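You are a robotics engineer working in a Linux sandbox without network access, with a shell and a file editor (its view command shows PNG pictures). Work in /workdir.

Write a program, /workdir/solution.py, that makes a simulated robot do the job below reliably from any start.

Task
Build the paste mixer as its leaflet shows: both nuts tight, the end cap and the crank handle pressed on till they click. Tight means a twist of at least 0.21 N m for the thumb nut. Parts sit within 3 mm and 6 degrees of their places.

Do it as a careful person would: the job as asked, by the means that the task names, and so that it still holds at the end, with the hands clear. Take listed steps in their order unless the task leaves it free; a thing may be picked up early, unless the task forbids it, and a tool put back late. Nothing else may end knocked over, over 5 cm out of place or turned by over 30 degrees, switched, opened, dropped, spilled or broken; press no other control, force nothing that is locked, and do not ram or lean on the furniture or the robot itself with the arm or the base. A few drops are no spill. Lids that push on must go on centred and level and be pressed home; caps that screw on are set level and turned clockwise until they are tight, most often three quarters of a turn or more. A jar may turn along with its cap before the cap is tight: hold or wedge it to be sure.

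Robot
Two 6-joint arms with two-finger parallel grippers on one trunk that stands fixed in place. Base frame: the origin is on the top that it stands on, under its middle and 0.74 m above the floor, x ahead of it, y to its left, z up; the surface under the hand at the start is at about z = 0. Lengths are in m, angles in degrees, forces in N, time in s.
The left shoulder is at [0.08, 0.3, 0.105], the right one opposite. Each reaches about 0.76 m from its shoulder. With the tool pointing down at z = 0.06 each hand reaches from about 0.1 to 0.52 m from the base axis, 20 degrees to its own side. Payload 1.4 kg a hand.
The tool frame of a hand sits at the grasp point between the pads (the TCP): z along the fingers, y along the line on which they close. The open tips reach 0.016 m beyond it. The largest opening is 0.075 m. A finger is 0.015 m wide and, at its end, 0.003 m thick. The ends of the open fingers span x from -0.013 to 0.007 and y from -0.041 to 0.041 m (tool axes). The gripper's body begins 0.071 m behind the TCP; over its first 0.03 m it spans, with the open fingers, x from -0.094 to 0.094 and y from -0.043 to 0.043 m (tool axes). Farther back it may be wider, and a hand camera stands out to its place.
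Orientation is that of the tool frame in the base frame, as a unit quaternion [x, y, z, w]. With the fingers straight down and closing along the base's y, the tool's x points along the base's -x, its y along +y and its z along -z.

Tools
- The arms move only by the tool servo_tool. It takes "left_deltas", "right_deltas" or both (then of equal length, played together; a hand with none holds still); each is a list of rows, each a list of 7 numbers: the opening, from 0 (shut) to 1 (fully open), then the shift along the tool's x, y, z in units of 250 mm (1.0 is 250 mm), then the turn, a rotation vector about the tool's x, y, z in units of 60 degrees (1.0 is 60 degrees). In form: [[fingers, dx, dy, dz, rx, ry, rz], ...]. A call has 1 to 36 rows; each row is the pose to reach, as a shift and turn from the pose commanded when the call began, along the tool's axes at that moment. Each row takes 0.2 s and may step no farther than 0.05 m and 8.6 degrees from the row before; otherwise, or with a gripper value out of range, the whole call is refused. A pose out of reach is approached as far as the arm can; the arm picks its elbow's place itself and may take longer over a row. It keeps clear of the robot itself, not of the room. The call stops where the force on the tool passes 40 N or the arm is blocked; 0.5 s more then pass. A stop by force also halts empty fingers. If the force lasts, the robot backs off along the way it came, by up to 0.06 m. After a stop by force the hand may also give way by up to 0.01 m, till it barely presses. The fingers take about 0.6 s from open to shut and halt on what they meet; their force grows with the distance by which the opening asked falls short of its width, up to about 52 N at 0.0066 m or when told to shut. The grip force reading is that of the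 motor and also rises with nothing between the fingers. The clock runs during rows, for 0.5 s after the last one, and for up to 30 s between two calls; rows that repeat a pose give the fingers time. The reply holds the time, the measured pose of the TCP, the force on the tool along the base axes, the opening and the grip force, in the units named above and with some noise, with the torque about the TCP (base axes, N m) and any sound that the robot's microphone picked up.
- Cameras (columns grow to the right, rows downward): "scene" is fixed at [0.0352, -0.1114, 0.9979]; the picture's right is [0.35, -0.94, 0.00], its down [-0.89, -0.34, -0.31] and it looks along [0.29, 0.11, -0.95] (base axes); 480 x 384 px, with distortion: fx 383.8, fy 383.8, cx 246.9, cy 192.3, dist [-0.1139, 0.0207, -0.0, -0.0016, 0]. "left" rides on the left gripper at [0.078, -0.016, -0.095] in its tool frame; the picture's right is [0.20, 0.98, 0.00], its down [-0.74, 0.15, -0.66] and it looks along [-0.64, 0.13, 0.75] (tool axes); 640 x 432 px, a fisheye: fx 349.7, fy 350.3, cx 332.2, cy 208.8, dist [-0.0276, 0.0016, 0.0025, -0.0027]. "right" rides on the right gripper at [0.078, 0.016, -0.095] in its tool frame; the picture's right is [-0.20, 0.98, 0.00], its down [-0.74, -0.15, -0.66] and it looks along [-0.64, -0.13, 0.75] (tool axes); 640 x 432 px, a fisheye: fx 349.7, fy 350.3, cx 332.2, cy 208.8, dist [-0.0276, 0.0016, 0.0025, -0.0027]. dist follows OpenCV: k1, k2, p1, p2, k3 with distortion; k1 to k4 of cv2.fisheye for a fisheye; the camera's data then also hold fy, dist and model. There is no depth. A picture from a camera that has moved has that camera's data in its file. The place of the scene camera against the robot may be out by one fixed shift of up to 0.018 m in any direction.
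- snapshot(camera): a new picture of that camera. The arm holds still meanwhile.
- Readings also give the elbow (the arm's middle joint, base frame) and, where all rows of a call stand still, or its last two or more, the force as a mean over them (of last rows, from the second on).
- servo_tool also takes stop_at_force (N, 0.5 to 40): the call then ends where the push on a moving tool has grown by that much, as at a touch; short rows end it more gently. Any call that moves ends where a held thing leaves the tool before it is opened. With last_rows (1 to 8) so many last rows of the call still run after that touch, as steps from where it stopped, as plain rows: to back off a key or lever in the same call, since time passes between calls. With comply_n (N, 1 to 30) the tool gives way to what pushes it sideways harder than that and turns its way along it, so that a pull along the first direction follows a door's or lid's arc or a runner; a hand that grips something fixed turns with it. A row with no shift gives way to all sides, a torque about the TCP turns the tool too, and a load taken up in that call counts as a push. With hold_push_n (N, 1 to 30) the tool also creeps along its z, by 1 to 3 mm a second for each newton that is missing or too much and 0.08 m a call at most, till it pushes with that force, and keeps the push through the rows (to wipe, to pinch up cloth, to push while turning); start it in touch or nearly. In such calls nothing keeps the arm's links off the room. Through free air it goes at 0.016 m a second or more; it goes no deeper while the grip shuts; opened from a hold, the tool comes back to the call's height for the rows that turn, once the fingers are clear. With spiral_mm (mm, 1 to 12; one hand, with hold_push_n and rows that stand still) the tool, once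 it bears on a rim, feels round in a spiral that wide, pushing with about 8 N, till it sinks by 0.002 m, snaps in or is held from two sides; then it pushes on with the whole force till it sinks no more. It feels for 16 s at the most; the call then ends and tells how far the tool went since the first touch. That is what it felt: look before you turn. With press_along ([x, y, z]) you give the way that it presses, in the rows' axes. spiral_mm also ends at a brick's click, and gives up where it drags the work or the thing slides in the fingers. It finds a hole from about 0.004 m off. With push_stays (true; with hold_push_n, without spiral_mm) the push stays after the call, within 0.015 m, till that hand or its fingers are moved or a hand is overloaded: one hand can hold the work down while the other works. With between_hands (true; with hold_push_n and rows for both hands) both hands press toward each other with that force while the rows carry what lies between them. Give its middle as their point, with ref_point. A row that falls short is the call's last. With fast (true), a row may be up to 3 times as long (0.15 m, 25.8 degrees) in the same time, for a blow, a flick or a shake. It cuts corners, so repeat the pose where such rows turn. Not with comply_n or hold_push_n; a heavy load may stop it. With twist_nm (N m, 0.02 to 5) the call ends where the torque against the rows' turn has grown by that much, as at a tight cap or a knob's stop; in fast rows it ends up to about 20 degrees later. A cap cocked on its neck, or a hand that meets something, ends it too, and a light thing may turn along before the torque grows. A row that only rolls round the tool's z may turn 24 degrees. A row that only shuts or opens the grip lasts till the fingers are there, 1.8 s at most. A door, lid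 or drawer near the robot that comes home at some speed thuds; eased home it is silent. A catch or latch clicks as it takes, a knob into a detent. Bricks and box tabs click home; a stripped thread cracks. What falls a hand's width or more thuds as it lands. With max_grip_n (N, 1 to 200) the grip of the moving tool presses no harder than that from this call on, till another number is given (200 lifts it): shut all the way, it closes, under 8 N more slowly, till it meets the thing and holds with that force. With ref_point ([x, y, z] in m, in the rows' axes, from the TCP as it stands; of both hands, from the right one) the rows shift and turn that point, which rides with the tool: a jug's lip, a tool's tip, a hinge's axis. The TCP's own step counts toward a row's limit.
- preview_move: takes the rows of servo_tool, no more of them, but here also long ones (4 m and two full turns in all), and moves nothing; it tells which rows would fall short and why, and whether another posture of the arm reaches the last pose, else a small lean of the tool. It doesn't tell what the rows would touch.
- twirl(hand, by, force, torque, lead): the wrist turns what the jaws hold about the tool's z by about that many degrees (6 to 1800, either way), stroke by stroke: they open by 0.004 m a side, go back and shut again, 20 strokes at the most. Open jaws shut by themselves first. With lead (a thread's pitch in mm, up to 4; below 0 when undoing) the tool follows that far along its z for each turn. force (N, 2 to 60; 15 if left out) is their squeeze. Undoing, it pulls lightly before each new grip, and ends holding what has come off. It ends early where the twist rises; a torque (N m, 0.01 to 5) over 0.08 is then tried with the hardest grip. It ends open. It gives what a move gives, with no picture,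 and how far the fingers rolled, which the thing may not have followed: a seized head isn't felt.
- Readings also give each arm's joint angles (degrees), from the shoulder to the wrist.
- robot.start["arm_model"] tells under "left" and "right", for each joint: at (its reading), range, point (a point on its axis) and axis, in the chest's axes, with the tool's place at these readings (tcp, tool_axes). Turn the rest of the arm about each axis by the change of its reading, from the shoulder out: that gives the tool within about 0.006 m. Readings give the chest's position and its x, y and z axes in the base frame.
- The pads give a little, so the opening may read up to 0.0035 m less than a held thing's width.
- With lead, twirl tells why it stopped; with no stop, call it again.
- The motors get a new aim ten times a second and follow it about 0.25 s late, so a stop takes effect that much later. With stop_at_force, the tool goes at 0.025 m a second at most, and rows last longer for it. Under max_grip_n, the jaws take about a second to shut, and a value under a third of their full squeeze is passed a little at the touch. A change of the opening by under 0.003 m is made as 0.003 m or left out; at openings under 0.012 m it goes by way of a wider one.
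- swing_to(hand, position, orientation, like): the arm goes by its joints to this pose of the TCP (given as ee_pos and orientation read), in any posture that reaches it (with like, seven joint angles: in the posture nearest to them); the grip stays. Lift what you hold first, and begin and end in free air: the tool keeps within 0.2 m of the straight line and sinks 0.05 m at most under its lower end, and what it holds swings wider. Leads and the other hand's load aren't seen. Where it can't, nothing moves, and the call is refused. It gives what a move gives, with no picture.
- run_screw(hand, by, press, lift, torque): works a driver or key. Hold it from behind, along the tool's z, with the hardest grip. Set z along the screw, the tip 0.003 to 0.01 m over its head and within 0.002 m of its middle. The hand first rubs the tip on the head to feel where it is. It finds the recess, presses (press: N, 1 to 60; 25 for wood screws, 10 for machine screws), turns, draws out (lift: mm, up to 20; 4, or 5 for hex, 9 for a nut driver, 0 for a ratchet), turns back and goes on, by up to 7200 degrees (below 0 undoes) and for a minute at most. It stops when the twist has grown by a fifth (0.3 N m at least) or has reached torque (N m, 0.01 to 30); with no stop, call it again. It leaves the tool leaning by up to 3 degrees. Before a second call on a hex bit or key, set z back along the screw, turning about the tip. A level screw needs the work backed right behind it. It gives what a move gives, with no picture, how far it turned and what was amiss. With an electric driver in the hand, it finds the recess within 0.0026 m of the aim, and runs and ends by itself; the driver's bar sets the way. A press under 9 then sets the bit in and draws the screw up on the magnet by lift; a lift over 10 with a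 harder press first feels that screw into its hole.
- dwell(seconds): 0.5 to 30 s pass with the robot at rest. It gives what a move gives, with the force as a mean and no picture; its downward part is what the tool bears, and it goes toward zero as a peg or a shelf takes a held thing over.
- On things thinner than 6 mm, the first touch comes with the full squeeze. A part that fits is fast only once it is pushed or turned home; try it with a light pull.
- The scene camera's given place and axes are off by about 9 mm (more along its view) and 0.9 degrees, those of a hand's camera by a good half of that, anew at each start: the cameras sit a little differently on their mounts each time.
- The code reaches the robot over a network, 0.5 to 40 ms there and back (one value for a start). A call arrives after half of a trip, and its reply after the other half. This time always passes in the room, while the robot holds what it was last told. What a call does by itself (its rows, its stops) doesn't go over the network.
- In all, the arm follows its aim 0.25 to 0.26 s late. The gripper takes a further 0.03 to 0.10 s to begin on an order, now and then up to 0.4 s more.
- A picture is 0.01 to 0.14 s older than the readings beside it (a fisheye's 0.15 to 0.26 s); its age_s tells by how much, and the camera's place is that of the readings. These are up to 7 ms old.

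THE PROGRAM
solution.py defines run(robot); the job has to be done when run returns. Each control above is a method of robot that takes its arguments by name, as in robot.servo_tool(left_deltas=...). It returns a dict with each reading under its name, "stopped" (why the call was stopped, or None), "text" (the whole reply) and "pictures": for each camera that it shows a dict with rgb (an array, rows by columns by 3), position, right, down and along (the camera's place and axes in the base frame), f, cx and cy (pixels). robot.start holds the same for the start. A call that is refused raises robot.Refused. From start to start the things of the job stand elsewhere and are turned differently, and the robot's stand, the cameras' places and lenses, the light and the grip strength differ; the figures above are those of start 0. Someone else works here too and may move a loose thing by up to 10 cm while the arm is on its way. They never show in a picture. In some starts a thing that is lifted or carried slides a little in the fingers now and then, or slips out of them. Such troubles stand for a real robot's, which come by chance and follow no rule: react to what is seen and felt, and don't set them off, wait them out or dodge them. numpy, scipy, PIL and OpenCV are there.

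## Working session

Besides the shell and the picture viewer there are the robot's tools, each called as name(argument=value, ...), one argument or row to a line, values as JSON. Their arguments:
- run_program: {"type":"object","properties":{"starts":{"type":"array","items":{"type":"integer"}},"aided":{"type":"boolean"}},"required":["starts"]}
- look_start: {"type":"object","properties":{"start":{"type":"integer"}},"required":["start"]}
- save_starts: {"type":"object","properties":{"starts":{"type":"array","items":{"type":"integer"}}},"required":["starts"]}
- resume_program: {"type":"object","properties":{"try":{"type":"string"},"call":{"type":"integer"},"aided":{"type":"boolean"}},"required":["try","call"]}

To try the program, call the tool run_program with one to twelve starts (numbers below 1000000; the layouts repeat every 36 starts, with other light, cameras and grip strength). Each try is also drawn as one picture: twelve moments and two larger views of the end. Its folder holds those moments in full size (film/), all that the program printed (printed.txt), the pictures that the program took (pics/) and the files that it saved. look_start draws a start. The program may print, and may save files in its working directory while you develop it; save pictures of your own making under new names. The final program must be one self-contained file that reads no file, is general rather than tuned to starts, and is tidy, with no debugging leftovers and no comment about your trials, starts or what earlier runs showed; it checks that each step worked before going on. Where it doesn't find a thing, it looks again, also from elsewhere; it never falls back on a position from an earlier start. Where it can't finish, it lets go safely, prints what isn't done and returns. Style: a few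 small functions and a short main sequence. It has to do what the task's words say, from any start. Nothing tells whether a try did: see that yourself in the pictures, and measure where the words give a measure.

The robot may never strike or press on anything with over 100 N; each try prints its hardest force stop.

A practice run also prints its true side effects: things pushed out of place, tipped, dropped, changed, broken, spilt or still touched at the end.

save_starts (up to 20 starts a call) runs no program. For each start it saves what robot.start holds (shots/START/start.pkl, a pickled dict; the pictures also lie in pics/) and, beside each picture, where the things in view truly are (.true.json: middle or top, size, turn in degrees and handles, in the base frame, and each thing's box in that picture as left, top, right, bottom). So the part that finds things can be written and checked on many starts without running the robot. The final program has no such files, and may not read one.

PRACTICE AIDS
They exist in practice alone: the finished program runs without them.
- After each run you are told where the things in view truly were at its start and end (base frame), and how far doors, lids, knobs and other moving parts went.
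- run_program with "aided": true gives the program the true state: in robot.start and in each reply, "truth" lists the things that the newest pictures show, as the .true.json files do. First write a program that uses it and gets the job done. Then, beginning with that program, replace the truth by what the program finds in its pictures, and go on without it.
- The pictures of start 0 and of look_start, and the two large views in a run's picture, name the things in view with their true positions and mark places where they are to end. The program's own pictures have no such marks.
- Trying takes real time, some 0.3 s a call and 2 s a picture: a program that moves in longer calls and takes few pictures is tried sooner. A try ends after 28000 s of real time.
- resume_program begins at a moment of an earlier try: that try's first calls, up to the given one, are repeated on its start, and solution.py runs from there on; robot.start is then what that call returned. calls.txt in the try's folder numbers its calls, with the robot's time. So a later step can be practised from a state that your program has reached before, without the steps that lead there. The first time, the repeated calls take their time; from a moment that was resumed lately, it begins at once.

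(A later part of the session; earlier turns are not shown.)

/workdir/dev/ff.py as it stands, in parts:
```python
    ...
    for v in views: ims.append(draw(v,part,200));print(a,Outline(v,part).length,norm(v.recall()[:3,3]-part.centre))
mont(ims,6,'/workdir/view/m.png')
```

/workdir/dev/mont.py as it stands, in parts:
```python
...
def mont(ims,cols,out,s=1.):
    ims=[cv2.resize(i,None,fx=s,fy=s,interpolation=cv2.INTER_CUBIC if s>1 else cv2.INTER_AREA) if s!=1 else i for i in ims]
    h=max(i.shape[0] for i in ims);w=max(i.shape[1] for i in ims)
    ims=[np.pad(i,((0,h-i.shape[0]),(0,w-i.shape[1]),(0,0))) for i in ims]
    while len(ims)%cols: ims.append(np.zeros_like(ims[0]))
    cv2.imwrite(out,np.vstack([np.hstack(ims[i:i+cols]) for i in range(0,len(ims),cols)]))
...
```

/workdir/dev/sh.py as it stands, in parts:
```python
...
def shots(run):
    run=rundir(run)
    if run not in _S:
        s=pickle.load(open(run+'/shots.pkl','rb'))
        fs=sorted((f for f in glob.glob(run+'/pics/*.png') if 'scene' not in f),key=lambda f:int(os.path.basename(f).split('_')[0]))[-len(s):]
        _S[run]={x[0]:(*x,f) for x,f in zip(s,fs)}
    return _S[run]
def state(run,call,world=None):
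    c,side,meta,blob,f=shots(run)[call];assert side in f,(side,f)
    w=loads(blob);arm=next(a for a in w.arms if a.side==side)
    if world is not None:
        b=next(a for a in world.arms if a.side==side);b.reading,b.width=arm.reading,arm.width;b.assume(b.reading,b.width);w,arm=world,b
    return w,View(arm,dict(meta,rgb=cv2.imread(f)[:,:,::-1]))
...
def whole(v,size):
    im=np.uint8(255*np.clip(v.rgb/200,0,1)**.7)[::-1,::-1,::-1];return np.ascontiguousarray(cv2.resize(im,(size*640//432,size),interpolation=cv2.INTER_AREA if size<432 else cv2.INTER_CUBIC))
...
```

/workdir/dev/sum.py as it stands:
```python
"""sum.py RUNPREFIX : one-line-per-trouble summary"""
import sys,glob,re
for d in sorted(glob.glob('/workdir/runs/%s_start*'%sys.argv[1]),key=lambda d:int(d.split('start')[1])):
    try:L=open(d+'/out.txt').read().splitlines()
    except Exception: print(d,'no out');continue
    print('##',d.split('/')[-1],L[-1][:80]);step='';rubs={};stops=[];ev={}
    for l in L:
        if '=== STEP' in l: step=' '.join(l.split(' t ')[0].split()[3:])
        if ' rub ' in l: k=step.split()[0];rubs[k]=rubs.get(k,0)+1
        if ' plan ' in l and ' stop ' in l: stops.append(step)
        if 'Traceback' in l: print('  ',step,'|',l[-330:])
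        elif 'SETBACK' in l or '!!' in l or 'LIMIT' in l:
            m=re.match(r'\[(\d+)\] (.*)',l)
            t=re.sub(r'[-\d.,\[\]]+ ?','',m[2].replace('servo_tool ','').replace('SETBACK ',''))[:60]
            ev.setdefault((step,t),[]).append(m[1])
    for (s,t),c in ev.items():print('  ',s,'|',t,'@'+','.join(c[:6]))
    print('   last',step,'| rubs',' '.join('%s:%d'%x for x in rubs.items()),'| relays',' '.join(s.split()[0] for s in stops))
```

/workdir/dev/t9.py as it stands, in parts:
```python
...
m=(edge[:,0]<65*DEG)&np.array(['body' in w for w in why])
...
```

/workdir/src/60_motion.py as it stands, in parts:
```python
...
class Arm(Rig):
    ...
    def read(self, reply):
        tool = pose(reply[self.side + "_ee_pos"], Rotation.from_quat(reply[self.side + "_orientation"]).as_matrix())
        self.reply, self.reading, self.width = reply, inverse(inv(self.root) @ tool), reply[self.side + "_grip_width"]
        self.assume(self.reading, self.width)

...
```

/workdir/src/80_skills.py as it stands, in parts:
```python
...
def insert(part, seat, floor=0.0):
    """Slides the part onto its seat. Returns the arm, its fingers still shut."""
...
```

run_program(
  starts=[114,115,117,118,119,120,121,122,123,124,125,126],
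)

```text
start 114: the program ran to its end; ended at 1275 s after 1125 calls; force stops 0; side effects: none; picture: runs/038_start114/film.png
truly, at the start (base frame, m): mixer base middle [0.355, 0.13, 0.066], turned -90.0 degrees; mixer bowl middle [0.276, 0.35, 0.024], turned -89.0 degrees; gear deck middle [0.395, 0.398, 0.025], turned -98.0 degrees; gear cover middle [0.476, 0.386, 0.015], turned -98.0 degrees; long sleeve middle [0.461, 0.114, 0.028], turned 16.0 degrees; beater middle [0.473, -0.256, 0.013], turned 156.0 degrees; small gear middle [0.189, -0.179, 0.01], turned 163.0 degrees; long sleeve middle [0.515, 0.176, 0.028], turned -55.0 degrees; beater middle [0.433, -0.036, 0.013], turned -38.0 degrees; small gear middle [0.261, -0.039, 0.01], turned 42.0 degrees; drive gear middle [0.469, 0.057, 0.035], turned 174.0 degrees; crank arm middle [0.366, -0.058, 0.015], turned -71.0 degrees; thumb nut middle [0.162, 0.28, 0.007], turned 138.0 degrees; thumb nut middle [0.316, -0.13, 0.007], turned -89.0 degrees; end cap middle [0.196, -0.267, 0.007], turned 179.0 degrees; plate rest middle [0.434, 0.392, 0.006], turned -98.0 degrees
truly, at the end (base frame, m): mixer base middle [0.355, 0.13, 0.066], turned -90.0 degrees; mixer bowl middle [0.355, 0.129, 0.04], turned -118.0 degrees; gear deck middle [0.355, 0.131, 0.085], turned -90.0 degrees; gear cover middle [0.355, 0.131, 0.11], turned -90.0 degrees; short sleeve middle [0.355, 0.026, 0.093], turned -13.0 degrees; long sleeve middle [0.355, 0.025, 0.044], turned -116.0 degrees; drive gear middle [0.355, 0.069, 0.121], turned 180.0 degrees; crank arm middle [0.354, 0.046, 0.148], turned -90.0 degrees; thumb nut middle [0.355, 0.234, 0.12], turned 14.0 degrees; thumb nut middle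 [0.355, 0.026, 0.12], turned -95.0 degrees; crank handle middle [0.354, 0.022, 0.156], turned 158.0 degrees; end cap middle [0.355, 0.067, 0.153], turned -121.0 degrees; column middle [0.265, -0.435, 0.024], turned -90.0 degrees; boiler middle [0.27, -0.54, 0.033], turned -90.0 degrees; dome middle [0.365, -0.455, 0.029], turned -90.0 degrees; plate rest middle [0.434, 0.392, 0.006], turned -98.0 degrees
The paste mixer is built.

start 115: the program ran to its end; ended at 1172 s after 1068 calls; force stops 0; side effects: none; picture: runs/038_start115/film.png
truly, at the start (base frame, m): mixer base middle [0.346, -0.016, 0.066], turned -92.0 degrees; mixer bowl middle [0.227, 0.202, 0.024], turned 170.0 degrees; gear deck middle [0.399, 0.319, 0.024], turned 97.0 degrees; gear cover middle [0.476, 0.268, 0.015], turned -90.0 degrees; long sleeve middle [0.236, 0.09, 0.028], turned 42.0 degrees; short sleeve middle [0.153, -0.152, 0.015], turned 147.0 degrees; beater middle [0.338, -0.186, 0.013], turned 77.0 degrees; small gear middle [0.141, -0.235, 0.01], turned -164.0 degrees; long sleeve middle [0.246, -0.019, 0.028], turned -147.0 degrees; short sleeve middle [0.416, 0.148, 0.015], turned 178.0 degrees; beater middle [0.278, -0.237, 0.013], turned -109.0 degrees; small gear middle [0.477, 0.021, 0.01], turned 132.0 degrees; bush middle [0.21, 0.034, 0.004], turned 146.0 degrees; drive gear middle [0.429, -0.486, 0.035], turned -113.0 degrees; crank arm middle [0.346, -0.308, 0.015], turned 54.0 degrees; thumb nut middle [0.21, -0.084, 0.007], turned 111.0 degrees
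truly, at the end (base frame, m): mixer base middle [0.346, -0.016, 0.066], turned -92.0 degrees; mixer bowl middle [0.346, -0.015, 0.04], turned 126.0 degrees; gear deck middle [0.346, -0.016, 0.085], turned -92.0 degrees; gear cover middle [0.346, -0.016, 0.11], turned -92.0 degrees; short sleeve middle [0.342, -0.12, 0.093], turned 115.0 degrees; beater middle [0.347, 0.003, 0.064], turned 149.0 degrees; long sleeve middle [0.343, -0.12, 0.044], turned -178.0 degrees; beater middle [0.345, -0.034, 0.064], turned -107.0 degrees; small gear middle [0.345, -0.034, 0.095], turned 163.0 degrees; drive gear middle [0.344, -0.078, 0.121], turned -3.0 degrees; crank arm middle [0.343, -0.1, 0.148], turned -93.0 degrees; thumb nut middle [0.343, -0.12, 0.12], turned 72.0 degrees; thumb nut middle [0.349, 0.088, 0.12], turned 53.0 degrees; crank handle middle [0.341, -0.124, 0.156], turned -92.0 degrees; end cap middle [0.344, -0.079, 0.153], turned -169.0 degrees; column middle [0.265, -0.585, 0.024], turned -90.0 degrees
The paste mixer is built.

start 117: the program ran to its end; ended at 118 s after 105 calls; force stops 0; side effects: none; picture: runs/038_start117/film.png
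truly, at the start (base frame, m): mixer base middle [0.353, 0.135, 0.066], turned -89.0 degrees; mixer bowl middle [0.246, 0.358, 0.024], turned 14.0 degrees; gear deck middle [0.395, 0.437, 0.025], turned -85.0 degrees; gear cover middle [0.477, 0.444, 0.015], turned -85.0 degrees; long sleeve middle [0.162, 0.05, 0.028], turned 100.0 degrees; short sleeve middle [0.507, 0.029, 0.015], turned 170.0 degrees; beater middle [0.227, 0.107, 0.013], turned -4.0 degrees; small gear middle [0.198, -0.045, 0.01], turned 69.0 degrees; long sleeve middle [0.101, 0.073, 0.028], turned -173.0 degrees; short sleeve middle [0.49, 0.217, 0.015], turned -72.0 degrees; beater middle [0.492, -0.255, 0.013], turned 117.0 degrees; small gear middle [0.229, 0.234, 0.01], turned -179.0 degrees; bush middle [0.324, -0.164, 0.004], turned -96.0 degrees; drive gear middle [0.336, -0.078, 0.035], turned 47.0 degrees; crank arm middle [0.26, -0.133, 0.015], turned -74.0 degrees; thumb nut middle [0.195, -0.128, 0.007], turned 129.0 degrees
truly, at the end (base frame, m): mixer base middle [0.353, 0.135, 0.066], turned -89.0 degrees; mixer bowl middle [0.246, 0.358, 0.024], turned 14.0 degrees; gear deck middle [0.395, 0.437, 0.025], turned -85.0 degrees; gear cover middle [0.477, 0.444, 0.015], turned -85.0 degrees; long sleeve middle [0.162, 0.05, 0.028], turned 100.0 degrees; short sleeve middle [0.507, 0.029, 0.015], turned 170.0 degrees; beater middle [0.227, 0.107, 0.013], turned -4.0 degrees; small gear middle [0.198, -0.045, 0.01], turned 69.0 degrees; long sleeve middle [0.101, 0.073, 0.028], turned -173.0 degrees; short sleeve middle [0.49, 0.217, 0.015], turned -72.0 degrees; beater middle [0.492, -0.255, 0.013], turned 117.0 degrees; small gear middle [0.229, 0.234, 0.01], turned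 -179.0 degrees; bush middle [0.324, -0.164, 0.004], turned -96.0 degrees; drive gear middle [0.336, -0.078, 0.035], turned 47.0 degrees; crank arm middle [0.26, -0.133, 0.015], turned -74.0 degrees; thumb nut middle [0.119, 0.177, 0.007], turned -101.0 degrees
Setback: the leaflet is nowhere to be seen
Not done: everything.

start 118: the program ran to its end; ended at 1450 s after 1199 calls; force stops 0; side effects: none; picture: runs/038_start118/film.png
truly, at the start (base frame, m): mixer base middle [0.348, -0.193, 0.066], turned 89.0 degrees; mixer bowl middle [0.162, 0.143, 0.024], turned -72.0 degrees; gear deck middle [0.418, 0.215, 0.025], turned -90.0 degrees; gear cover middle [0.5, 0.214, 0.015], turned -90.0 degrees; long sleeve middle [0.483, -0.172, 0.028], turned -163.0 degrees; short sleeve middle [0.228, -0.201, 0.015], turned -37.0 degrees; beater middle [0.375, -0.421, 0.013], turned 113.0 degrees; small gear middle [0.307, -0.506, 0.01], turned -88.0 degrees; long sleeve middle [0.326, 0.11, 0.028], turned -31.0 degrees; beater middle [0.214, -0.441, 0.013], turned -117.0 degrees; small gear middle [0.302, -0.431, 0.01], turned 175.0 degrees; bush middle [0.346, 0.069, 0.004], turned -81.0 degrees; drive gear middle [0.082, -0.062, 0.035], turned -103.0 degrees; crank arm middle [0.547, -0.383, 0.015], turned 147.0 degrees; thumb nut middle [0.357, -0.002, 0.007], turned 66.0 degrees; thumb nut middle [0.239, -0.094, 0.007], turned 165.0 degrees
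truly, at the end (base frame, m): mixer base middle [0.348, -0.193, 0.066], turned 89.0 degrees; mixer bowl middle [0.348, -0.194, 0.04], turned -104.0 degrees; gear deck middle [0.418, 0.215, 0.025], turned -90.0 degrees; gear cover middle [0.5, 0.214, 0.015], turned -90.0 degrees; long sleeve middle [0.351, -0.089, 0.044], turned -164.0 degrees; short sleeve middle [0.228, -0.201, 0.015], turned -37.0 degrees; beater middle [0.375, -0.421, 0.013], turned 113.0 degrees; small gear middle [0.307, -0.506, 0.01], turned -88.0 degrees; long sleeve middle [0.346, -0.297, 0.044], turned -107.0 degrees; short sleeve middle [0.17, 0.034, 0.015], turned -158.0 degrees; beater middle [0.214, -0.441, 0.013], turned -117.0 degrees; small gear middle [0.302, -0.431, 0.01], turned 175.0 degrees; bush middle [0.346, 0.069, 0.004], turned -81.0 degrees; drive gear middle [0.082, -0.062, 0.035], turned -103.0 degrees; crank arm middle [0.547, -0.383, 0.015], turned 147.0 degrees; thumb nut middle [0.357, -0.002, 0.007], turned 66.0 degrees
Setback: the deck is nowhere to be seen
Setback: the deck is nowhere to be seen
Setback: the deck is nowhere to be seen
Setback: the deck is nowhere to be seen
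Setback: the deck is nowhere to be seen
Setback: the deck is nowhere to be seen
Setback: the deck is nowhere to be seen
Setback: the deck is nowhere to be seen
Setback: the deck is nowhere to be seen
Setback: the deck is nowhere to be seen
Not done: the deck and all that follows it.

start 119: the program ran to its end; ended at 1281 s after 1152 calls; force stops 0; side effects: none; picture: runs/038_start119/film.png
truly, at the start (base frame, m): mixer base middle [0.31, 0.037, 0.066], turned 91.0 degrees; mixer bowl middle [0.202, 0.34, 0.024], turned 48.0 degrees; gear deck middle [0.414, 0.304, 0.025], turned -91.0 degrees; gear cover middle [0.496, 0.303, 0.015], turned -91.0 degrees; long sleeve middle [0.285, 0.222, 0.028], turned 124.0 degrees; short sleeve middle [0.163, -0.038, 0.015], turned -132.0 degrees; beater middle [0.329, -0.194, 0.013], turned 76.0 degrees; small gear middle [0.137, -0.161, 0.01], turned -16.0 degrees; long sleeve middle [0.419, -0.03, 0.028], turned -11.0 degrees; short sleeve middle [0.143, 0.104, 0.015], turned -26.0 degrees; beater middle [0.465, 0.124, 0.013], turned 9.0 degrees; small gear middle [0.384, -0.314, 0.01], turned -168.0 degrees; bush middle [0.305, -0.344, 0.004], turned 101.0 degrees; drive gear middle [0.251, -0.263, 0.035], turned 178.0 degrees; crank arm middle [0.545, -0.198, 0.015], turned -174.0 degrees; thumb nut middle [0.32, -0.14, 0.007], turned 0.0 degrees
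truly, at the end (base frame, m): mixer base middle [0.31, 0.037, 0.066], turned 91.0 degrees; mixer bowl middle [0.309, 0.037, 0.04], turned 53.0 degrees; gear deck middle [0.31, 0.038, 0.085], turned -89.0 degrees; gear cover middle [0.311, 0.037, 0.11], turned -89.0 degrees; short sleeve middle [0.311, -0.067, 0.093], turned -117.0 degrees; small gear middle [0.311, 0.02, 0.095], turned -44.0 degrees; long sleeve middle [0.312, -0.066, 0.044], turned 4.0 degrees; small gear middle [0.31, 0.057, 0.095], turned -89.0 degrees; drive gear middle [0.311, -0.025, 0.121], turned -87.0 degrees; crank arm middle [0.313, -0.047, 0.148], turned -87.0 degrees; thumb nut middle [0.312, -0.067, 0.12], turned -139.0 degrees; crank handle middle [0.314, -0.071, 0.156], turned 167.0 degrees; end cap middle [0.312, -0.026, 0.153], turned 177.0 degrees; column middle [0.265, -0.535, 0.024], turned -90.0 degrees; dome middle [0.365, -0.555, 0.029], turned -90.0 degrees; plate rest middle [0.453, 0.304, 0.006], turned -91.0 degrees
Setback: the crank was not where it had been seen
The paste mixer is built.

start 120: the program ran to its end; ended at 1258 s after 1094 calls; force stops 0; side effects: none; picture: runs/038_start120/film.png
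truly, at the start (base frame, m): mixer base middle [0.361, 0.081, 0.066], turned -92.0 degrees; mixer bowl middle [0.204, 0.352, 0.024], turned 0.0 degrees; gear deck middle [0.41, 0.376, 0.025], turned -86.0 degrees; gear cover middle [0.491, 0.383, 0.015], turned -86.0 degrees; long sleeve middle [0.139, -0.039, 0.028], turned 21.0 degrees; short sleeve middle [0.345, 0.378, 0.015], turned -15.0 degrees; beater middle [0.486, 0.094, 0.013], turned 137.0 degrees; small gear middle [0.363, -0.162, 0.01], turned 58.0 degrees; long sleeve middle [0.205, 0.201, 0.028], turned -160.0 degrees; short sleeve middle [0.291, -0.151, 0.015], turned 104.0 degrees; beater middle [0.261, -0.093, 0.013], turned 95.0 degrees; small gear middle [0.168, 0.117, 0.01], turned -77.0 degrees; bush middle [0.075, -0.007, 0.004], turned 63.0 degrees; drive gear middle [0.216, -0.251, 0.035], turned 61.0 degrees; crank arm middle [0.491, -0.041, 0.015], turned -11.0 degrees; thumb nut middle [0.246, 0.069, 0.007], turned 22.0 degrees
truly, at the end (base frame, m): mixer base middle [0.36, 0.081, 0.066], turned -92.0 degrees; mixer bowl middle [0.36, 0.081, 0.04], turned -139.0 degrees; gear deck middle [0.361, 0.081, 0.085], turned -92.0 degrees; gear cover middle [0.361, 0.081, 0.11], turned -92.0 degrees; long sleeve middle [0.357, -0.022, 0.044], turned -11.0 degrees; small gear middle [0.362, 0.099, 0.095], turned 118.0 degrees; short sleeve middle [0.357, -0.023, 0.093], turned 177.0 degrees; small gear middle [0.361, 0.062, 0.095], turned -137.0 degrees; drive gear middle [0.359, 0.019, 0.121], turned 88.0 degrees; crank arm middle [0.358, -0.004, 0.148], turned -92.0 degrees; thumb nut middle [0.364, 0.185, 0.12], turned 28.0 degrees; thumb nut middle [0.357, -0.023, 0.12], turned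 102.0 degrees; crank handle middle [0.358, -0.028, 0.156], turned -167.0 degrees; end cap middle [0.359, 0.017, 0.153], turned -111.0 degrees; column middle [0.265, -0.485, 0.024], turned -90.0 degrees; dome middle [0.365, -0.505, 0.029], turned -90.0 degrees
Setback: the nut was not where it had been seen
The paste mixer is built.

start 121: the program ran to its end; ended at 1402 s after 1255 calls; force stops 0; side effects: none; picture: runs/038_start121/film.png
truly, at the start (base frame, m): mixer base middle [0.355, 0.23, 0.066], turned -90.0 degrees; mixer bowl middle [0.164, 0.482, 0.024], turned -29.0 degrees; gear deck middle [0.394, 0.606, 0.025], turned -110.0 degrees; gear cover middle [0.464, 0.505, 0.015], turned -103.0 degrees; long sleeve middle [0.163, 0.244, 0.028], turned -87.0 degrees; short sleeve middle [0.247, 0.262, 0.015], turned 29.0 degrees; beater middle [0.148, 0.004, 0.013], turned -145.0 degrees; small gear middle [0.33, -0.165, 0.01], turned -152.0 degrees; long sleeve middle [0.233, 0.337, 0.028], turned -61.0 degrees; short sleeve middle [0.134, -0.096, 0.015], turned 175.0 degrees; beater middle [0.247, 0.124, 0.013], turned -144.0 degrees; small gear middle [0.49, 0.171, 0.01], turned -43.0 degrees; bush middle [0.251, 0.028, 0.004], turned -113.0 degrees; drive gear middle [0.095, 0.12, 0.035], turned 16.0 degrees; crank arm middle [0.475, 0.275, 0.015], turned 113.0 degrees; thumb nut middle [0.382, 0.026, 0.007], turned -126.0 degrees
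truly, at the end (base frame, m): mixer base middle [0.352, 0.227, 0.066], turned -92.0 degrees; mixer bowl middle [0.352, 0.227, 0.04], turned 162.0 degrees; gear deck middle [0.353, 0.227, 0.085], turned -92.0 degrees; gear cover middle [0.353, 0.227, 0.11], turned -92.0 degrees; long sleeve middle [0.349, 0.123, 0.044], turned -104.0 degrees; short sleeve middle [0.356, 0.331, 0.093], turned -3.0 degrees; beater middle [0.353, 0.209, 0.064], turned 133.0 degrees; small gear middle [0.354, 0.246, 0.095], turned -152.0 degrees; long sleeve middle [0.356, 0.331, 0.044], turned -3.0 degrees; short sleeve middle [0.349, 0.123, 0.093], turned 173.0 degrees; beater middle [0.354, 0.246, 0.064], turned 28.0 degrees; small gear middle [0.353, 0.209, 0.095], turned 44.0 degrees; drive gear middle [0.351, 0.165, 0.121], turned -5.0 degrees; crank arm middle [0.349, 0.143, 0.148], turned -95.0 degrees; thumb nut middle [0.356, 0.331, 0.12], turned -118.0 degrees; thumb nut middle [0.349, 0.123, 0.12], turned 141.0 degrees
The paste mixer is built.

start 122: the program ran to its end; ended at 1214 s after 1072 calls; force stops 0; side effects: none; picture: runs/038_start122/film.png
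truly, at the start (base frame, m): mixer base middle [0.298, 0.102, 0.066], turned -84.0 degrees; mixer bowl middle [0.236, 0.437, 0.024], turned 71.0 degrees; gear deck middle [0.397, 0.435, 0.025], turned -91.0 degrees; gear cover middle [0.479, 0.434, 0.015], turned -91.0 degrees; long sleeve middle [0.188, 0.171, 0.028], turned -163.0 degrees; short sleeve middle [0.233, 0.287, 0.015], turned 38.0 degrees; beater middle [0.429, -0.212, 0.013], turned -115.0 degrees; short sleeve middle [0.43, 0.178, 0.015], turned 36.0 degrees; beater middle [0.441, -0.031, 0.013], turned 104.0 degrees; small gear middle [0.363, -0.335, 0.01], turned 49.0 degrees; bush middle [0.221, -0.219, 0.004], turned -101.0 degrees; drive gear middle [0.089, -0.143, 0.035], turned -36.0 degrees; crank arm middle [0.462, 0.244, 0.015], turned -81.0 degrees; thumb nut middle [0.098, 0.051, 0.007], turned 67.0 degrees; thumb nut middle [0.4, -0.107, 0.007], turned -99.0 degrees; crank handle middle [0.436, 0.052, 0.011], turned -122.0 degrees
truly, at the end (base frame, m): mixer base middle [0.297, 0.102, 0.066], turned -84.0 degrees; mixer bowl middle [0.298, 0.102, 0.04], turned -60.0 degrees; gear deck middle [0.298, 0.102, 0.085], turned -84.0 degrees; gear cover middle [0.298, 0.102, 0.11], turned -84.0 degrees; short sleeve middle [0.287, 0.206, 0.093], turned -17.0 degrees; small gear middle [0.301, 0.084, 0.095], turned 109.0 degrees; long sleeve middle [0.308, -0.001, 0.044], turned -171.0 degrees; beater middle [0.297, 0.121, 0.064], turned 44.0 degrees; small gear middle [0.296, 0.122, 0.095], turned 134.0 degrees; drive gear middle [0.304, 0.04, 0.121], turned 8.0 degrees; crank arm middle [0.308, 0.018, 0.148], turned -82.0 degrees; thumb nut middle [0.287, 0.206, 0.12], turned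 81.0 degrees; thumb nut middle [0.308, -0.001, 0.12], turned -85.0 degrees; crank handle middle [0.312, -0.006, 0.156], turned 174.0 degrees; end cap middle [0.305, 0.039, 0.153], turned 122.0 degrees; column middle [0.265, -0.435, 0.024], turned -90.0 degrees
Setback: the short sleeve was not where it had been seen
The paste mixer is built.

start 123: the program ran to its end; ended at 1530 s after 1346 calls; force stops 0; side effects: none; picture: runs/038_start123/film.png
truly, at the start (base frame, m): mixer base middle [0.358, 0.134, 0.066], turned -85.0 degrees; mixer bowl middle [0.203, 0.421, 0.024], turned 174.0 degrees; gear deck middle [0.411, 0.423, 0.025], turned -86.0 degrees; gear cover middle [0.492, 0.429, 0.015], turned -86.0 degrees; long sleeve middle [0.22, 0.166, 0.028], turned -180.0 degrees; short sleeve middle [0.171, 0.06, 0.015], turned -91.0 degrees; beater middle [0.505, 0.19, 0.013], turned -73.0 degrees; small gear middle [0.059, -0.144, 0.01], turned -94.0 degrees; long sleeve middle [0.47, 0.075, 0.028], turned -24.0 degrees; short sleeve middle [0.261, -0.174, 0.015], turned -41.0 degrees; beater middle [0.292, -0.047, 0.013], turned 80.0 degrees; small gear middle [0.125, -0.06, 0.01], turned -90.0 degrees; bush middle [0.135, 0.0, 0.004], turned 62.0 degrees; drive gear middle [0.233, 0.087, 0.035], turned 26.0 degrees; crank arm middle [0.533, -0.152, 0.015], turned 99.0 degrees; thumb nut middle [0.252, -0.241, 0.007], turned 75.0 degrees
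truly, at the end (base frame, m): mixer base middle [0.358, 0.134, 0.066], turned -85.0 degrees; mixer bowl middle [0.357, 0.135, 0.04], turned 27.0 degrees; gear deck middle [0.358, 0.134, 0.085], turned -85.0 degrees; gear cover middle [0.358, 0.134, 0.11], turned -85.0 degrees; drive gear middle [0.363, 0.073, 0.121], turned 5.0 degrees; crank arm middle [0.365, 0.051, 0.148], turned -85.0 degrees; thumb nut middle [0.349, 0.238, 0.12], turned 119.0 degrees; thumb nut middle [0.367, 0.031, 0.12], turned -67.0 degrees; crank handle middle [0.367, 0.027, 0.157], turned -68.0 degrees; end cap middle [0.363, 0.072, 0.153], turned -130.0 degrees; column middle [0.265, -0.435, 0.024], turned -90.0 degrees; boiler middle [0.27, -0.54, 0.033], turned -90.0 degrees; dome middle [0.365, -0.455, 0.029], turned -90.0 degrees; petal basket middle [0.375, -0.55, 0.025], turned -90.0 degrees; swan neck middle [0.465, -0.48, 0.058], turned -90.0 degrees; plate rest middle [0.451, 0.426, 0.006], turned -86.0 degrees
Setback: the small gear was not where it had been seen
The paste mixer is built.

start 124: the program ran to its end; ended at 2900 s after 2154 calls; force stops 0; side effects: none; picture: runs/038_start124/film.png
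truly, at the start (base frame, m): mixer base middle [0.355, 0.03, 0.066], turned -90.0 degrees; mixer bowl middle [0.285, 0.323, 0.024], turned -90.0 degrees; gear deck middle [0.414, 0.329, 0.025], turned -93.0 degrees; gear cover middle [0.495, 0.324, 0.015], turned -93.0 degrees; long sleeve middle [0.247, -0.116, 0.028], turned -106.0 degrees; short sleeve middle [0.102, -0.13, 0.015], turned -139.0 degrees; beater middle [0.478, -0.007, 0.013], turned 35.0 degrees; small gear middle [0.314, -0.208, 0.01], turned 20.0 degrees; long sleeve middle [0.255, -0.044, 0.028], turned 47.0 degrees; short sleeve middle [0.223, 0.152, 0.015], turned -127.0 degrees; beater middle [0.425, -0.314, 0.013], turned 107.0 degrees; small gear middle [0.319, -0.304, 0.01], turned 26.0 degrees; bush middle [0.379, -0.214, 0.004], turned -141.0 degrees; drive gear middle [0.409, -0.391, 0.035], turned 56.0 degrees; crank arm middle [0.201, -0.276, 0.015], turned 175.0 degrees; thumb nut middle [0.484, 0.125, 0.007], turned -15.0 degrees
truly, at the end (base frame, m): mixer base middle [0.355, 0.03, 0.066], turned -90.0 degrees; mixer bowl middle [0.355, 0.03, 0.04], turned 180.0 degrees; gear deck middle [0.355, 0.03, 0.085], turned -90.0 degrees; gear cover middle [0.355, 0.03, 0.11], turned -90.0 degrees; long sleeve middle [0.355, -0.074, 0.044], turned -91.0 degrees; short sleeve middle [0.355, -0.074, 0.093], turned -124.0 degrees; drive gear middle [0.354, -0.031, 0.12], turned 180.0 degrees; crank arm middle [0.418, 0.386, 0.023], turned -33.0 degrees; thumb nut middle [0.355, 0.134, 0.12], turned -20.0 degrees; thumb nut middle [0.355, -0.074, 0.12], turned 104.0 degrees; crank handle middle [0.186, -0.091, 0.011], turned 45.0 degrees; end cap middle [0.336, -0.399, 0.007],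 turned -26.0 degrees; column middle [0.265, -0.535, 0.024], turned -90.0 degrees; dome middle [0.365, -0.555, 0.029], turned -90.0 degrees; plate rest middle [0.454, 0.327, 0.006], turned -93.0 degrees; boiler middle [0.27, -0.64, 0.033], turned -90.0 degrees
Setback: the crank is nowhere to be seen
Setback: the crank is nowhere to be seen
Setback: the crank is nowhere to be seen
Setback: the crank is nowhere to be seen
Setback: the crank is nowhere to be seen
Setback: the crank is nowhere to be seen
Setback: the crank is nowhere to be seen
Setback: the crank is nowhere to be seen
Setback: the crank is nowhere to be seen
Setback: the crank is nowhere to be seen
Not done: the crank and all that follows it.

start 125: the program ran to its end; ended at 1247 s after 1109 calls; force stops 0; side effects: none; picture: runs/038_start125/film.png
truly, at the start (base frame, m): mixer base middle [0.355, 0.13, 0.066], turned -90.0 degrees; mixer bowl middle [0.222, 0.466, 0.024], turned 5.0 degrees; gear deck middle [0.409, 0.443, 0.025], turned -94.0 degrees; gear cover middle [0.491, 0.437, 0.015], turned -94.0 degrees; long sleeve middle [0.191, 0.053, 0.028], turned 32.0 degrees; short sleeve middle [0.23, 0.118, 0.015], turned 79.0 degrees; beater middle [0.159, -0.11, 0.013], turned 161.0 degrees; small gear middle [0.485, 0.235, 0.01], turned 110.0 degrees; long sleeve middle [0.513, 0.113, 0.028], turned -111.0 degrees; short sleeve middle [0.259, 0.036, 0.015], turned -11.0 degrees; beater middle [0.491, -0.004, 0.013], turned -110.0 degrees; small gear middle [0.283, -0.062, 0.01], turned -119.0 degrees; bush middle [0.186, -0.234, 0.004], turned -103.0 degrees; drive gear middle [0.57, -0.172, 0.035], turned -32.0 degrees; crank arm middle [0.395, -0.167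, 0.015], turned -161.0 degrees; thumb nut middle [0.169, 0.193, 0.007], turned 113.0 degrees
truly, at the end (base frame, m): mixer base middle [0.355, 0.13, 0.066], turned -90.0 degrees; mixer bowl middle [0.354, 0.13, 0.04], turned -82.0 degrees; gear deck middle [0.355, 0.13, 0.085], turned -90.0 degrees; gear cover middle [0.355, 0.13, 0.11], turned -90.0 degrees; long sleeve middle [0.355, 0.026, 0.044], turned 14.0 degrees; drive gear middle [0.355, 0.067, 0.121], turned 1.0 degrees; crank arm middle [0.355, 0.044, 0.148], turned -89.0 degrees; thumb nut middle [0.355, 0.026, 0.12], turned 59.0 degrees; thumb nut middle [0.355, 0.234, 0.12], turned -20.0 degrees; crank handle middle [0.356, 0.02, 0.156], turned -165.0 degrees; end cap middle [0.355, 0.065, 0.153], turned 139.0 degrees; column middle [0.265, -0.435, 0.024], turned -90.0 degrees; boiler middle [0.27, -0.54, 0.033], turned -90.0 degrees; dome middle [0.365, -0.455, 0.029], turned -90.0 degrees; petal basket middle [0.375, -0.55, 0.025], turned -90.0 degrees; swan neck middle [0.465, -0.48, 0.058], turned -90.0 degrees
Setback: the bowl was not where it had been seen
Setback: the beater was not where it had been seen
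The paste mixer is built.

start 126: the program ran to its end; ended at 1162 s after 1046 calls; force stops 0; side effects: none; picture: runs/038_start126/film.png
truly, at the start (base frame, m): mixer base middle [0.355, 0.33, 0.066], turned -90.0 degrees; mixer bowl middle [0.15, 0.49, 0.024], turned 24.0 degrees; gear deck middle [0.368, 0.609, 0.025], turned -80.0 degrees; gear cover middle [0.449, 0.624, 0.015], turned -80.0 degrees; long sleeve middle [0.236, 0.121, 0.028], turned -56.0 degrees; short sleeve middle [0.34, 0.126, 0.015], turned 169.0 degrees; beater middle [0.11, 0.163, 0.013], turned 65.0 degrees; small gear middle [0.099, 0.061, 0.01], turned -19.0 degrees; long sleeve middle [0.275, 0.51, 0.028], turned -133.0 degrees; short sleeve middle [0.26, 0.443, 0.015], turned 79.0 degrees; beater middle [0.584, 0.063, 0.013], turned -40.0 degrees; small gear middle [0.236, 0.316, 0.01], turned -113.0 degrees; bush middle [0.319, 0.081, 0.004], turned -35.0 degrees; drive gear middle [0.283, 0.001, 0.035], turned -63.0 degrees; crank arm middle [0.487, 0.408, 0.015], turned 138.0 degrees; thumb nut middle [0.226, 0.242, 0.007], turned -15.0 degrees
truly, at the end (base frame, m): mixer base middle [0.355, 0.33, 0.066], turned -90.0 degrees; mixer bowl middle [0.354, 0.331, 0.04], turned 55.0 degrees; gear deck middle [0.355, 0.33, 0.085], turned -90.0 degrees; gear cover middle [0.355, 0.33, 0.11], turned -90.0 degrees; drive gear middle [0.355, 0.268, 0.121], turned 4.0 degrees; crank arm middle [0.357, 0.245, 0.148], turned -86.0 degrees; thumb nut middle [0.355, 0.226, 0.12], turned 23.0 degrees; thumb nut middle [0.355, 0.434, 0.12], turned 39.0 degrees; crank handle middle [0.359, 0.222, 0.156], turned -118.0 degrees; end cap middle [0.355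, 0.267, 0.153], turned -179.0 degrees; boiler middle [0.27, -0.34, 0.033], turned -90.0 degrees; column middle [0.265, -0.235, 0.024], turned -90.0 degrees; petal basket middle [0.375, -0.35, 0.025], turned -90.0 degrees; dome middle [0.365, -0.255, 0.029], turned -90.0 degrees; swan neck middle [0.465, -0.28, 0.058], turned -90.0 degrees; neck block middle [0.465, -0.295, 0.025], turned -90.0 degrees
The paste mixer is built.
```

```bash
cd /workdir; python3 dev/sum.py 038 | grep -v "heard''" | cut -c1-150; head -20 runs/038_start117/out.txt | cut -c1-250; sed -n 7,32p runs/038_start118/out.txt | cut -c1-200; grep "locate deck" runs/038_start118/out.txt | head -8;  grep "locate crank" runs/038_start124/out.txt | head -8; cat dev/sv.py
```

```text
## 038_start114 [1125] END t 1275 real 1860 cpu 77
   last 18 bowl | rubs 0:3 1:1 8:10 | relays 6 13 17
## 038_start115 [1068] END t 1172 real 1766 cpu 69
   last 18 bowl | rubs 1:5 5:1 | relays 5 15 17
## 038_start117 [105] END t 118 real 144 cpu 5
    | the leaflet is nowhere to be seen @105
   last  | rubs  | relays 
## 038_start118 [1199] END t 1450 real 1317 cpu 77
   3 deck | the deck is nowhere to be seen @361,454,547,640,733,826
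   last 3 deck | rubs  | relays 
## 038_start119 [1152] END t 1281 real 1897 cpu 76
   15 crank | the crank was not where it had been seen @969
   last 18 bowl | rubs 0:5 1:1 5:1 8:9 | relays 6 15 16
## 038_start120 [1094] END t 1258 real 1904 cpu 81
   14 nut | the nut was not where it had been seen @797
   14 nut | !! stopped in row (right hand): the held thing left the tool @886,888
   last 18 bowl | rubs 4:1 | relays 5 15
## 038_start121 [1255] END t 1402 real 2000 cpu 96
   last 18 bowl | rubs 1:8 5:10 15:1 17:2 | relays 3 5 12 15 16 17
## 038_start122 [1072] END t 1214 real 1858 cpu 64
   10 short sleeve | the short sleeve was not where it had been seen @582
   last 18 bowl | rubs 4:1 17:10 | relays 5
## 038_start123 [1346] END t 1530 real 2264 cpu 78
   9 small gear | the small gear was not where it had been seen @781
   last 18 bowl | rubs 1:19 6:37 13:1 15:2 17:1 | relays 5 15
## 038_start124 [2154] END t 2900 real 2971 cpu 359
   15 crank | the crank is nowhere to be seen @1061,1182,1303,1425,1546,1668
   last 15 crank | rubs 5:10 6:1 | relays 5 15
## 038_start125 [1109] END t 1247 real 1782 cpu 72
   2 bowl | the bowl was not where it had been seen @244
   5 beater | the beater was not where it had been seen @409
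   last 18 bowl | rubs 1:2 | relays 5 5 12
## 038_start126 [1046] END t 1162 real 1734 cpu 86
   last 18 bowl | rubs 17:1 | relays 6 17
[4] fingers [0.9 1. ]
[7] fingers [1. 1.]
[10] fingers [1. 1.]
[15] fingers [1. 0.9]
[18] fingers [1. 1.]
[21] fingers [0.9 1. ]
[105] base [0.9 0.9 0.9 0.9 1. 1. 0.9 0.8 0.9 0.9 0.9 0.9 1. 0.9 1. 0.8 1. 1. 0.9]
[105] leaflet [0.5 0.4 0.4 0.4 0.4 0.4 0.6 0.3 0.6 0.5 0.2 0.3 0.6 0.2 0.6 0. 0.5 0.6 0. ]
[105] leaflet [0.5 0.5 0.4 0.5 0.7 0.4 0.7 0.6 0.4 0.3 0.6 0.4 0.2 0.7 0.5 0.6 0.2]
[105] leaflet [0.5 0.6 0.5 0.4 0.4 0.4 0.6 0.2 0.3 0.5 0.7 0.2 0.3 0.6 0. 0.7 0. 0.1]
[105] SETBACK the leaflet is nowhere to be seen
[105] END t 118 real 144 cpu 5
[105] base [0.9 0.9 0.9 1. 0.9 0.9 1. 1. 0.9 1. 0.9 1. 0.8 1. 1. 0.8 1. 1. 1. 0.9]
[105] leaflet [1. 1. 1. 0.8 1. 1. 1. 0.8 1. 0.9 0.9 1. 0.9 1. 1. 1. 1. 0.9 1. ]
[105] locate deck 0.0 (array([0., 0., 0.]), False)
[105] locate cover 0.97 (array([504. , 217.7, 11.1]), False)
[105] locate stand 0.9 (array([ 470.9, -302.9, -0. ]), False)
[105] locate bowl 0.95 (array([166.9, 145. , -0. ]), False)
[105] locate drive gear 0.89 (array([ 85.6, -59.9, -0. ]), False)
[105] locate long sleeve 0.97 (array([ 488.7, -169.9, -0. ]), False)
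[105] locate long sleeve 1.0 (array([330.1, 112. , -0. ]), False)
[105] locate crank 1.0 (array([ 570.8, -392.5, -0. ]), False)
[105] locate short sleeve 0.92 (array([ 233.1, -199.9, 0. ]), False)
[105] locate short sleeve 0.97 (array([174.6, 34.9, -0. ]), False)
[105] locate beater 0.98 (array([ 342.9, -436.8, 7.7]), True)
[105] locate beater 0.92 (array([ 257.8, -455.3, 8. ]), True)
[105] locate small gear 1.02 (array([ 313.4, -504.7, 0. ]), False)
[105] locate small gear 1.05 (array([ 307.5, -429.6, 0. ]), False)
[105] locate nut 0.97 (array([242.8, -91.6, 0. ]), False)
[105] locate nut 0.96 (array([361.4, 0.3, 0. ]), False)
[105] locate handle 1.0 (array([ 451.7, -511.3, 11.1]), True)
[105] locate cap 1.0 (array([ 135.5, -159.1, 0. ]), False)
[105] locate bush 1.02 (array([350.6, 71. , 0. ]), False)
[105] locate bush 0.86 (array([ 135.1, -159.1, 0. ]), False)
[105] locate cap 0.59 (array([353.6, 66. , 8.9]), True)
[105] === STEP 0 long sleeve t 117 real 245 cpu 30
[105] plan long sleeve right cost 1.7 2 tilt 32 aside 0
[109] seen 0.89
[105] locate deck 0.0 (array([0., 0., 0.]), False)
[277] locate deck 0.0 (array([0., 0., 0.]), False)
[361] locate deck 0.0 (array([0., 0., 0.]), False)
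[370] locate deck 0.0 (array([0., 0., 0.]), False)
[454] locate deck 0.0 (array([0., 0., 0.]), False)
[463] locate deck 0.0 (array([0., 0., 0.]), False)
[547] locate deck 0.0 (array([0., 0., 0.]), False)
[556] locate deck 0.0 (array([0., 0., 0.]), False)
[115] locate crank 0.88 (array([ 217. , -278.1, 0. ]), False)
[948] locate crank 0.3 (array([397.7, 388.3, 11. ]), True)
[958] locate crank 0.31 (array([ 523.9, -136.7, 11. ]), True)
[969] locate crank 0.35 (array([343.2, -60.1, 89.7]), True)
[1061] locate crank 0.42 (array([400.1, 402.8, 0. ]), False)
[1070] locate crank 0.39 (array([409.1, 403.6, 0. ]), False)
[1080] locate crank 0.47 (array([526.9, -65.6, 11. ]), True)
[1090] locate crank 0.42 (array([337.8, 164.6, 26.9]), True)
"""offline surveys: sv.py starts... ; compares with the run's own result"""
import sys,json,re;sys.path.insert(0,'/workdir/dev')
from sh import *
import sh
def rdir(s): return sorted(d for d in glob.glob('/workdir/runs/*_start%s'%s) if os.path.exists(d+'/cp00.bin') and os.path.exists(d+'/shots.pkl'))[-1] if '_' not in s else '/workdir/runs/'+s
def load(run):
    w=World()
    class R: start=pickle.load(open('/workdir/shots/0/start.pkl','rb'))
    A={k:Arm(w,R,k) for k in('left','right')}
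    for n in SHAPES:
        for k in range(1+(n in PAIRS)):Body(w,n,SHAPES[n])
    def view(side,reading,width,pic):
        a=A[side];a.reading,a.width=reading,width;a.assume(reading,width);return View(a,pic)
    end=int(re.search(r'\[(\d+)\] === STEP 0',open(run+'/out.txt').read())[1]);L=[]
    mid=int(re.search(r'\[(\d+)\] base',open(run+'/out.txt').read())[1])
    for k,(c,side,meta,blob,f) in enumerate(shots(run).values()):
        if c<=end:
            a=next(a for a in loads(blob).arms if a.side==side);L.append(('finger' if k<6 else 'survey' if c<=mid else 'more',side,a.reading,a.width,dict(meta,rgb=cv2.imread(f)[:,:,::-1])))
    for l in L:
        if l[0]=='finger':
            v=view(*l[1:]);[match(v,f) for f in v.arm.fingers]
    return w,[view(*l[1:]) for l in L if l[0]=='survey'],[view(*l[1:]) for l in L if l[0]=='more']
def analyse(run):
    w,V,M=load(run);calls=[V,[],M]
    sh.sweep=lambda arm,earlier=():calls.pop(0)
    sh.sight_fingers=lambda arm:None
    survey(w);return w,V+M
if __name__=='__main__':
    for s in sys.argv[1:]:
        run=rdir(s);log=[];sh.note=lambda *a:log.append(a);t=time.time();w,V=analyse(run);ref=cp(run,0);diff=[]
        for b in w.bodies:
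            if b.name in SHAPES:
                r=min(ref.all(b.name),key=lambda r:norm(r.centre-b.centre))
                if not b.known or norm(r.centre-b.centre)>.004 or lies(b.pose)!=lies(r.pose):diff.append((b.name,b.known,np.int32(b.centre/MM),lies(b.pose),'was',np.int32(r.centre/MM),lies(r.pose)))
        print(s,'%.0fs'%(time.time()-t),[(a[1],a[2]) for a in log[:-4] if a[0]=='locate' and a[2]<.8],[a[2] for a in log[-4:]],diff,flush=True);sh._S.clear()
```

```bash
cd /workdir && cat > dev/a1.py <<'E'
import sys;sys.path.insert(0,'/workdir/dev')
from sv import *
import sv
src=open('/workdir/dev/sv.py').read()
ims=[]
for s in sys.argv[1:]:
    run='/workdir/runs/'+s
    cs=[c for c in list(shots(run))[6:] if c<=105]
    for c in cs:
        ims.append(whole(state(run,c)[1],150));cv2.putText(ims[-1],str(c),(3,14),0,.5,(0,255,255),1)
mont(ims,7,'/workdir/view/m.png')
E
python3 dev/a1.py 038_start117 038_start118
```

```text
(no output)
```

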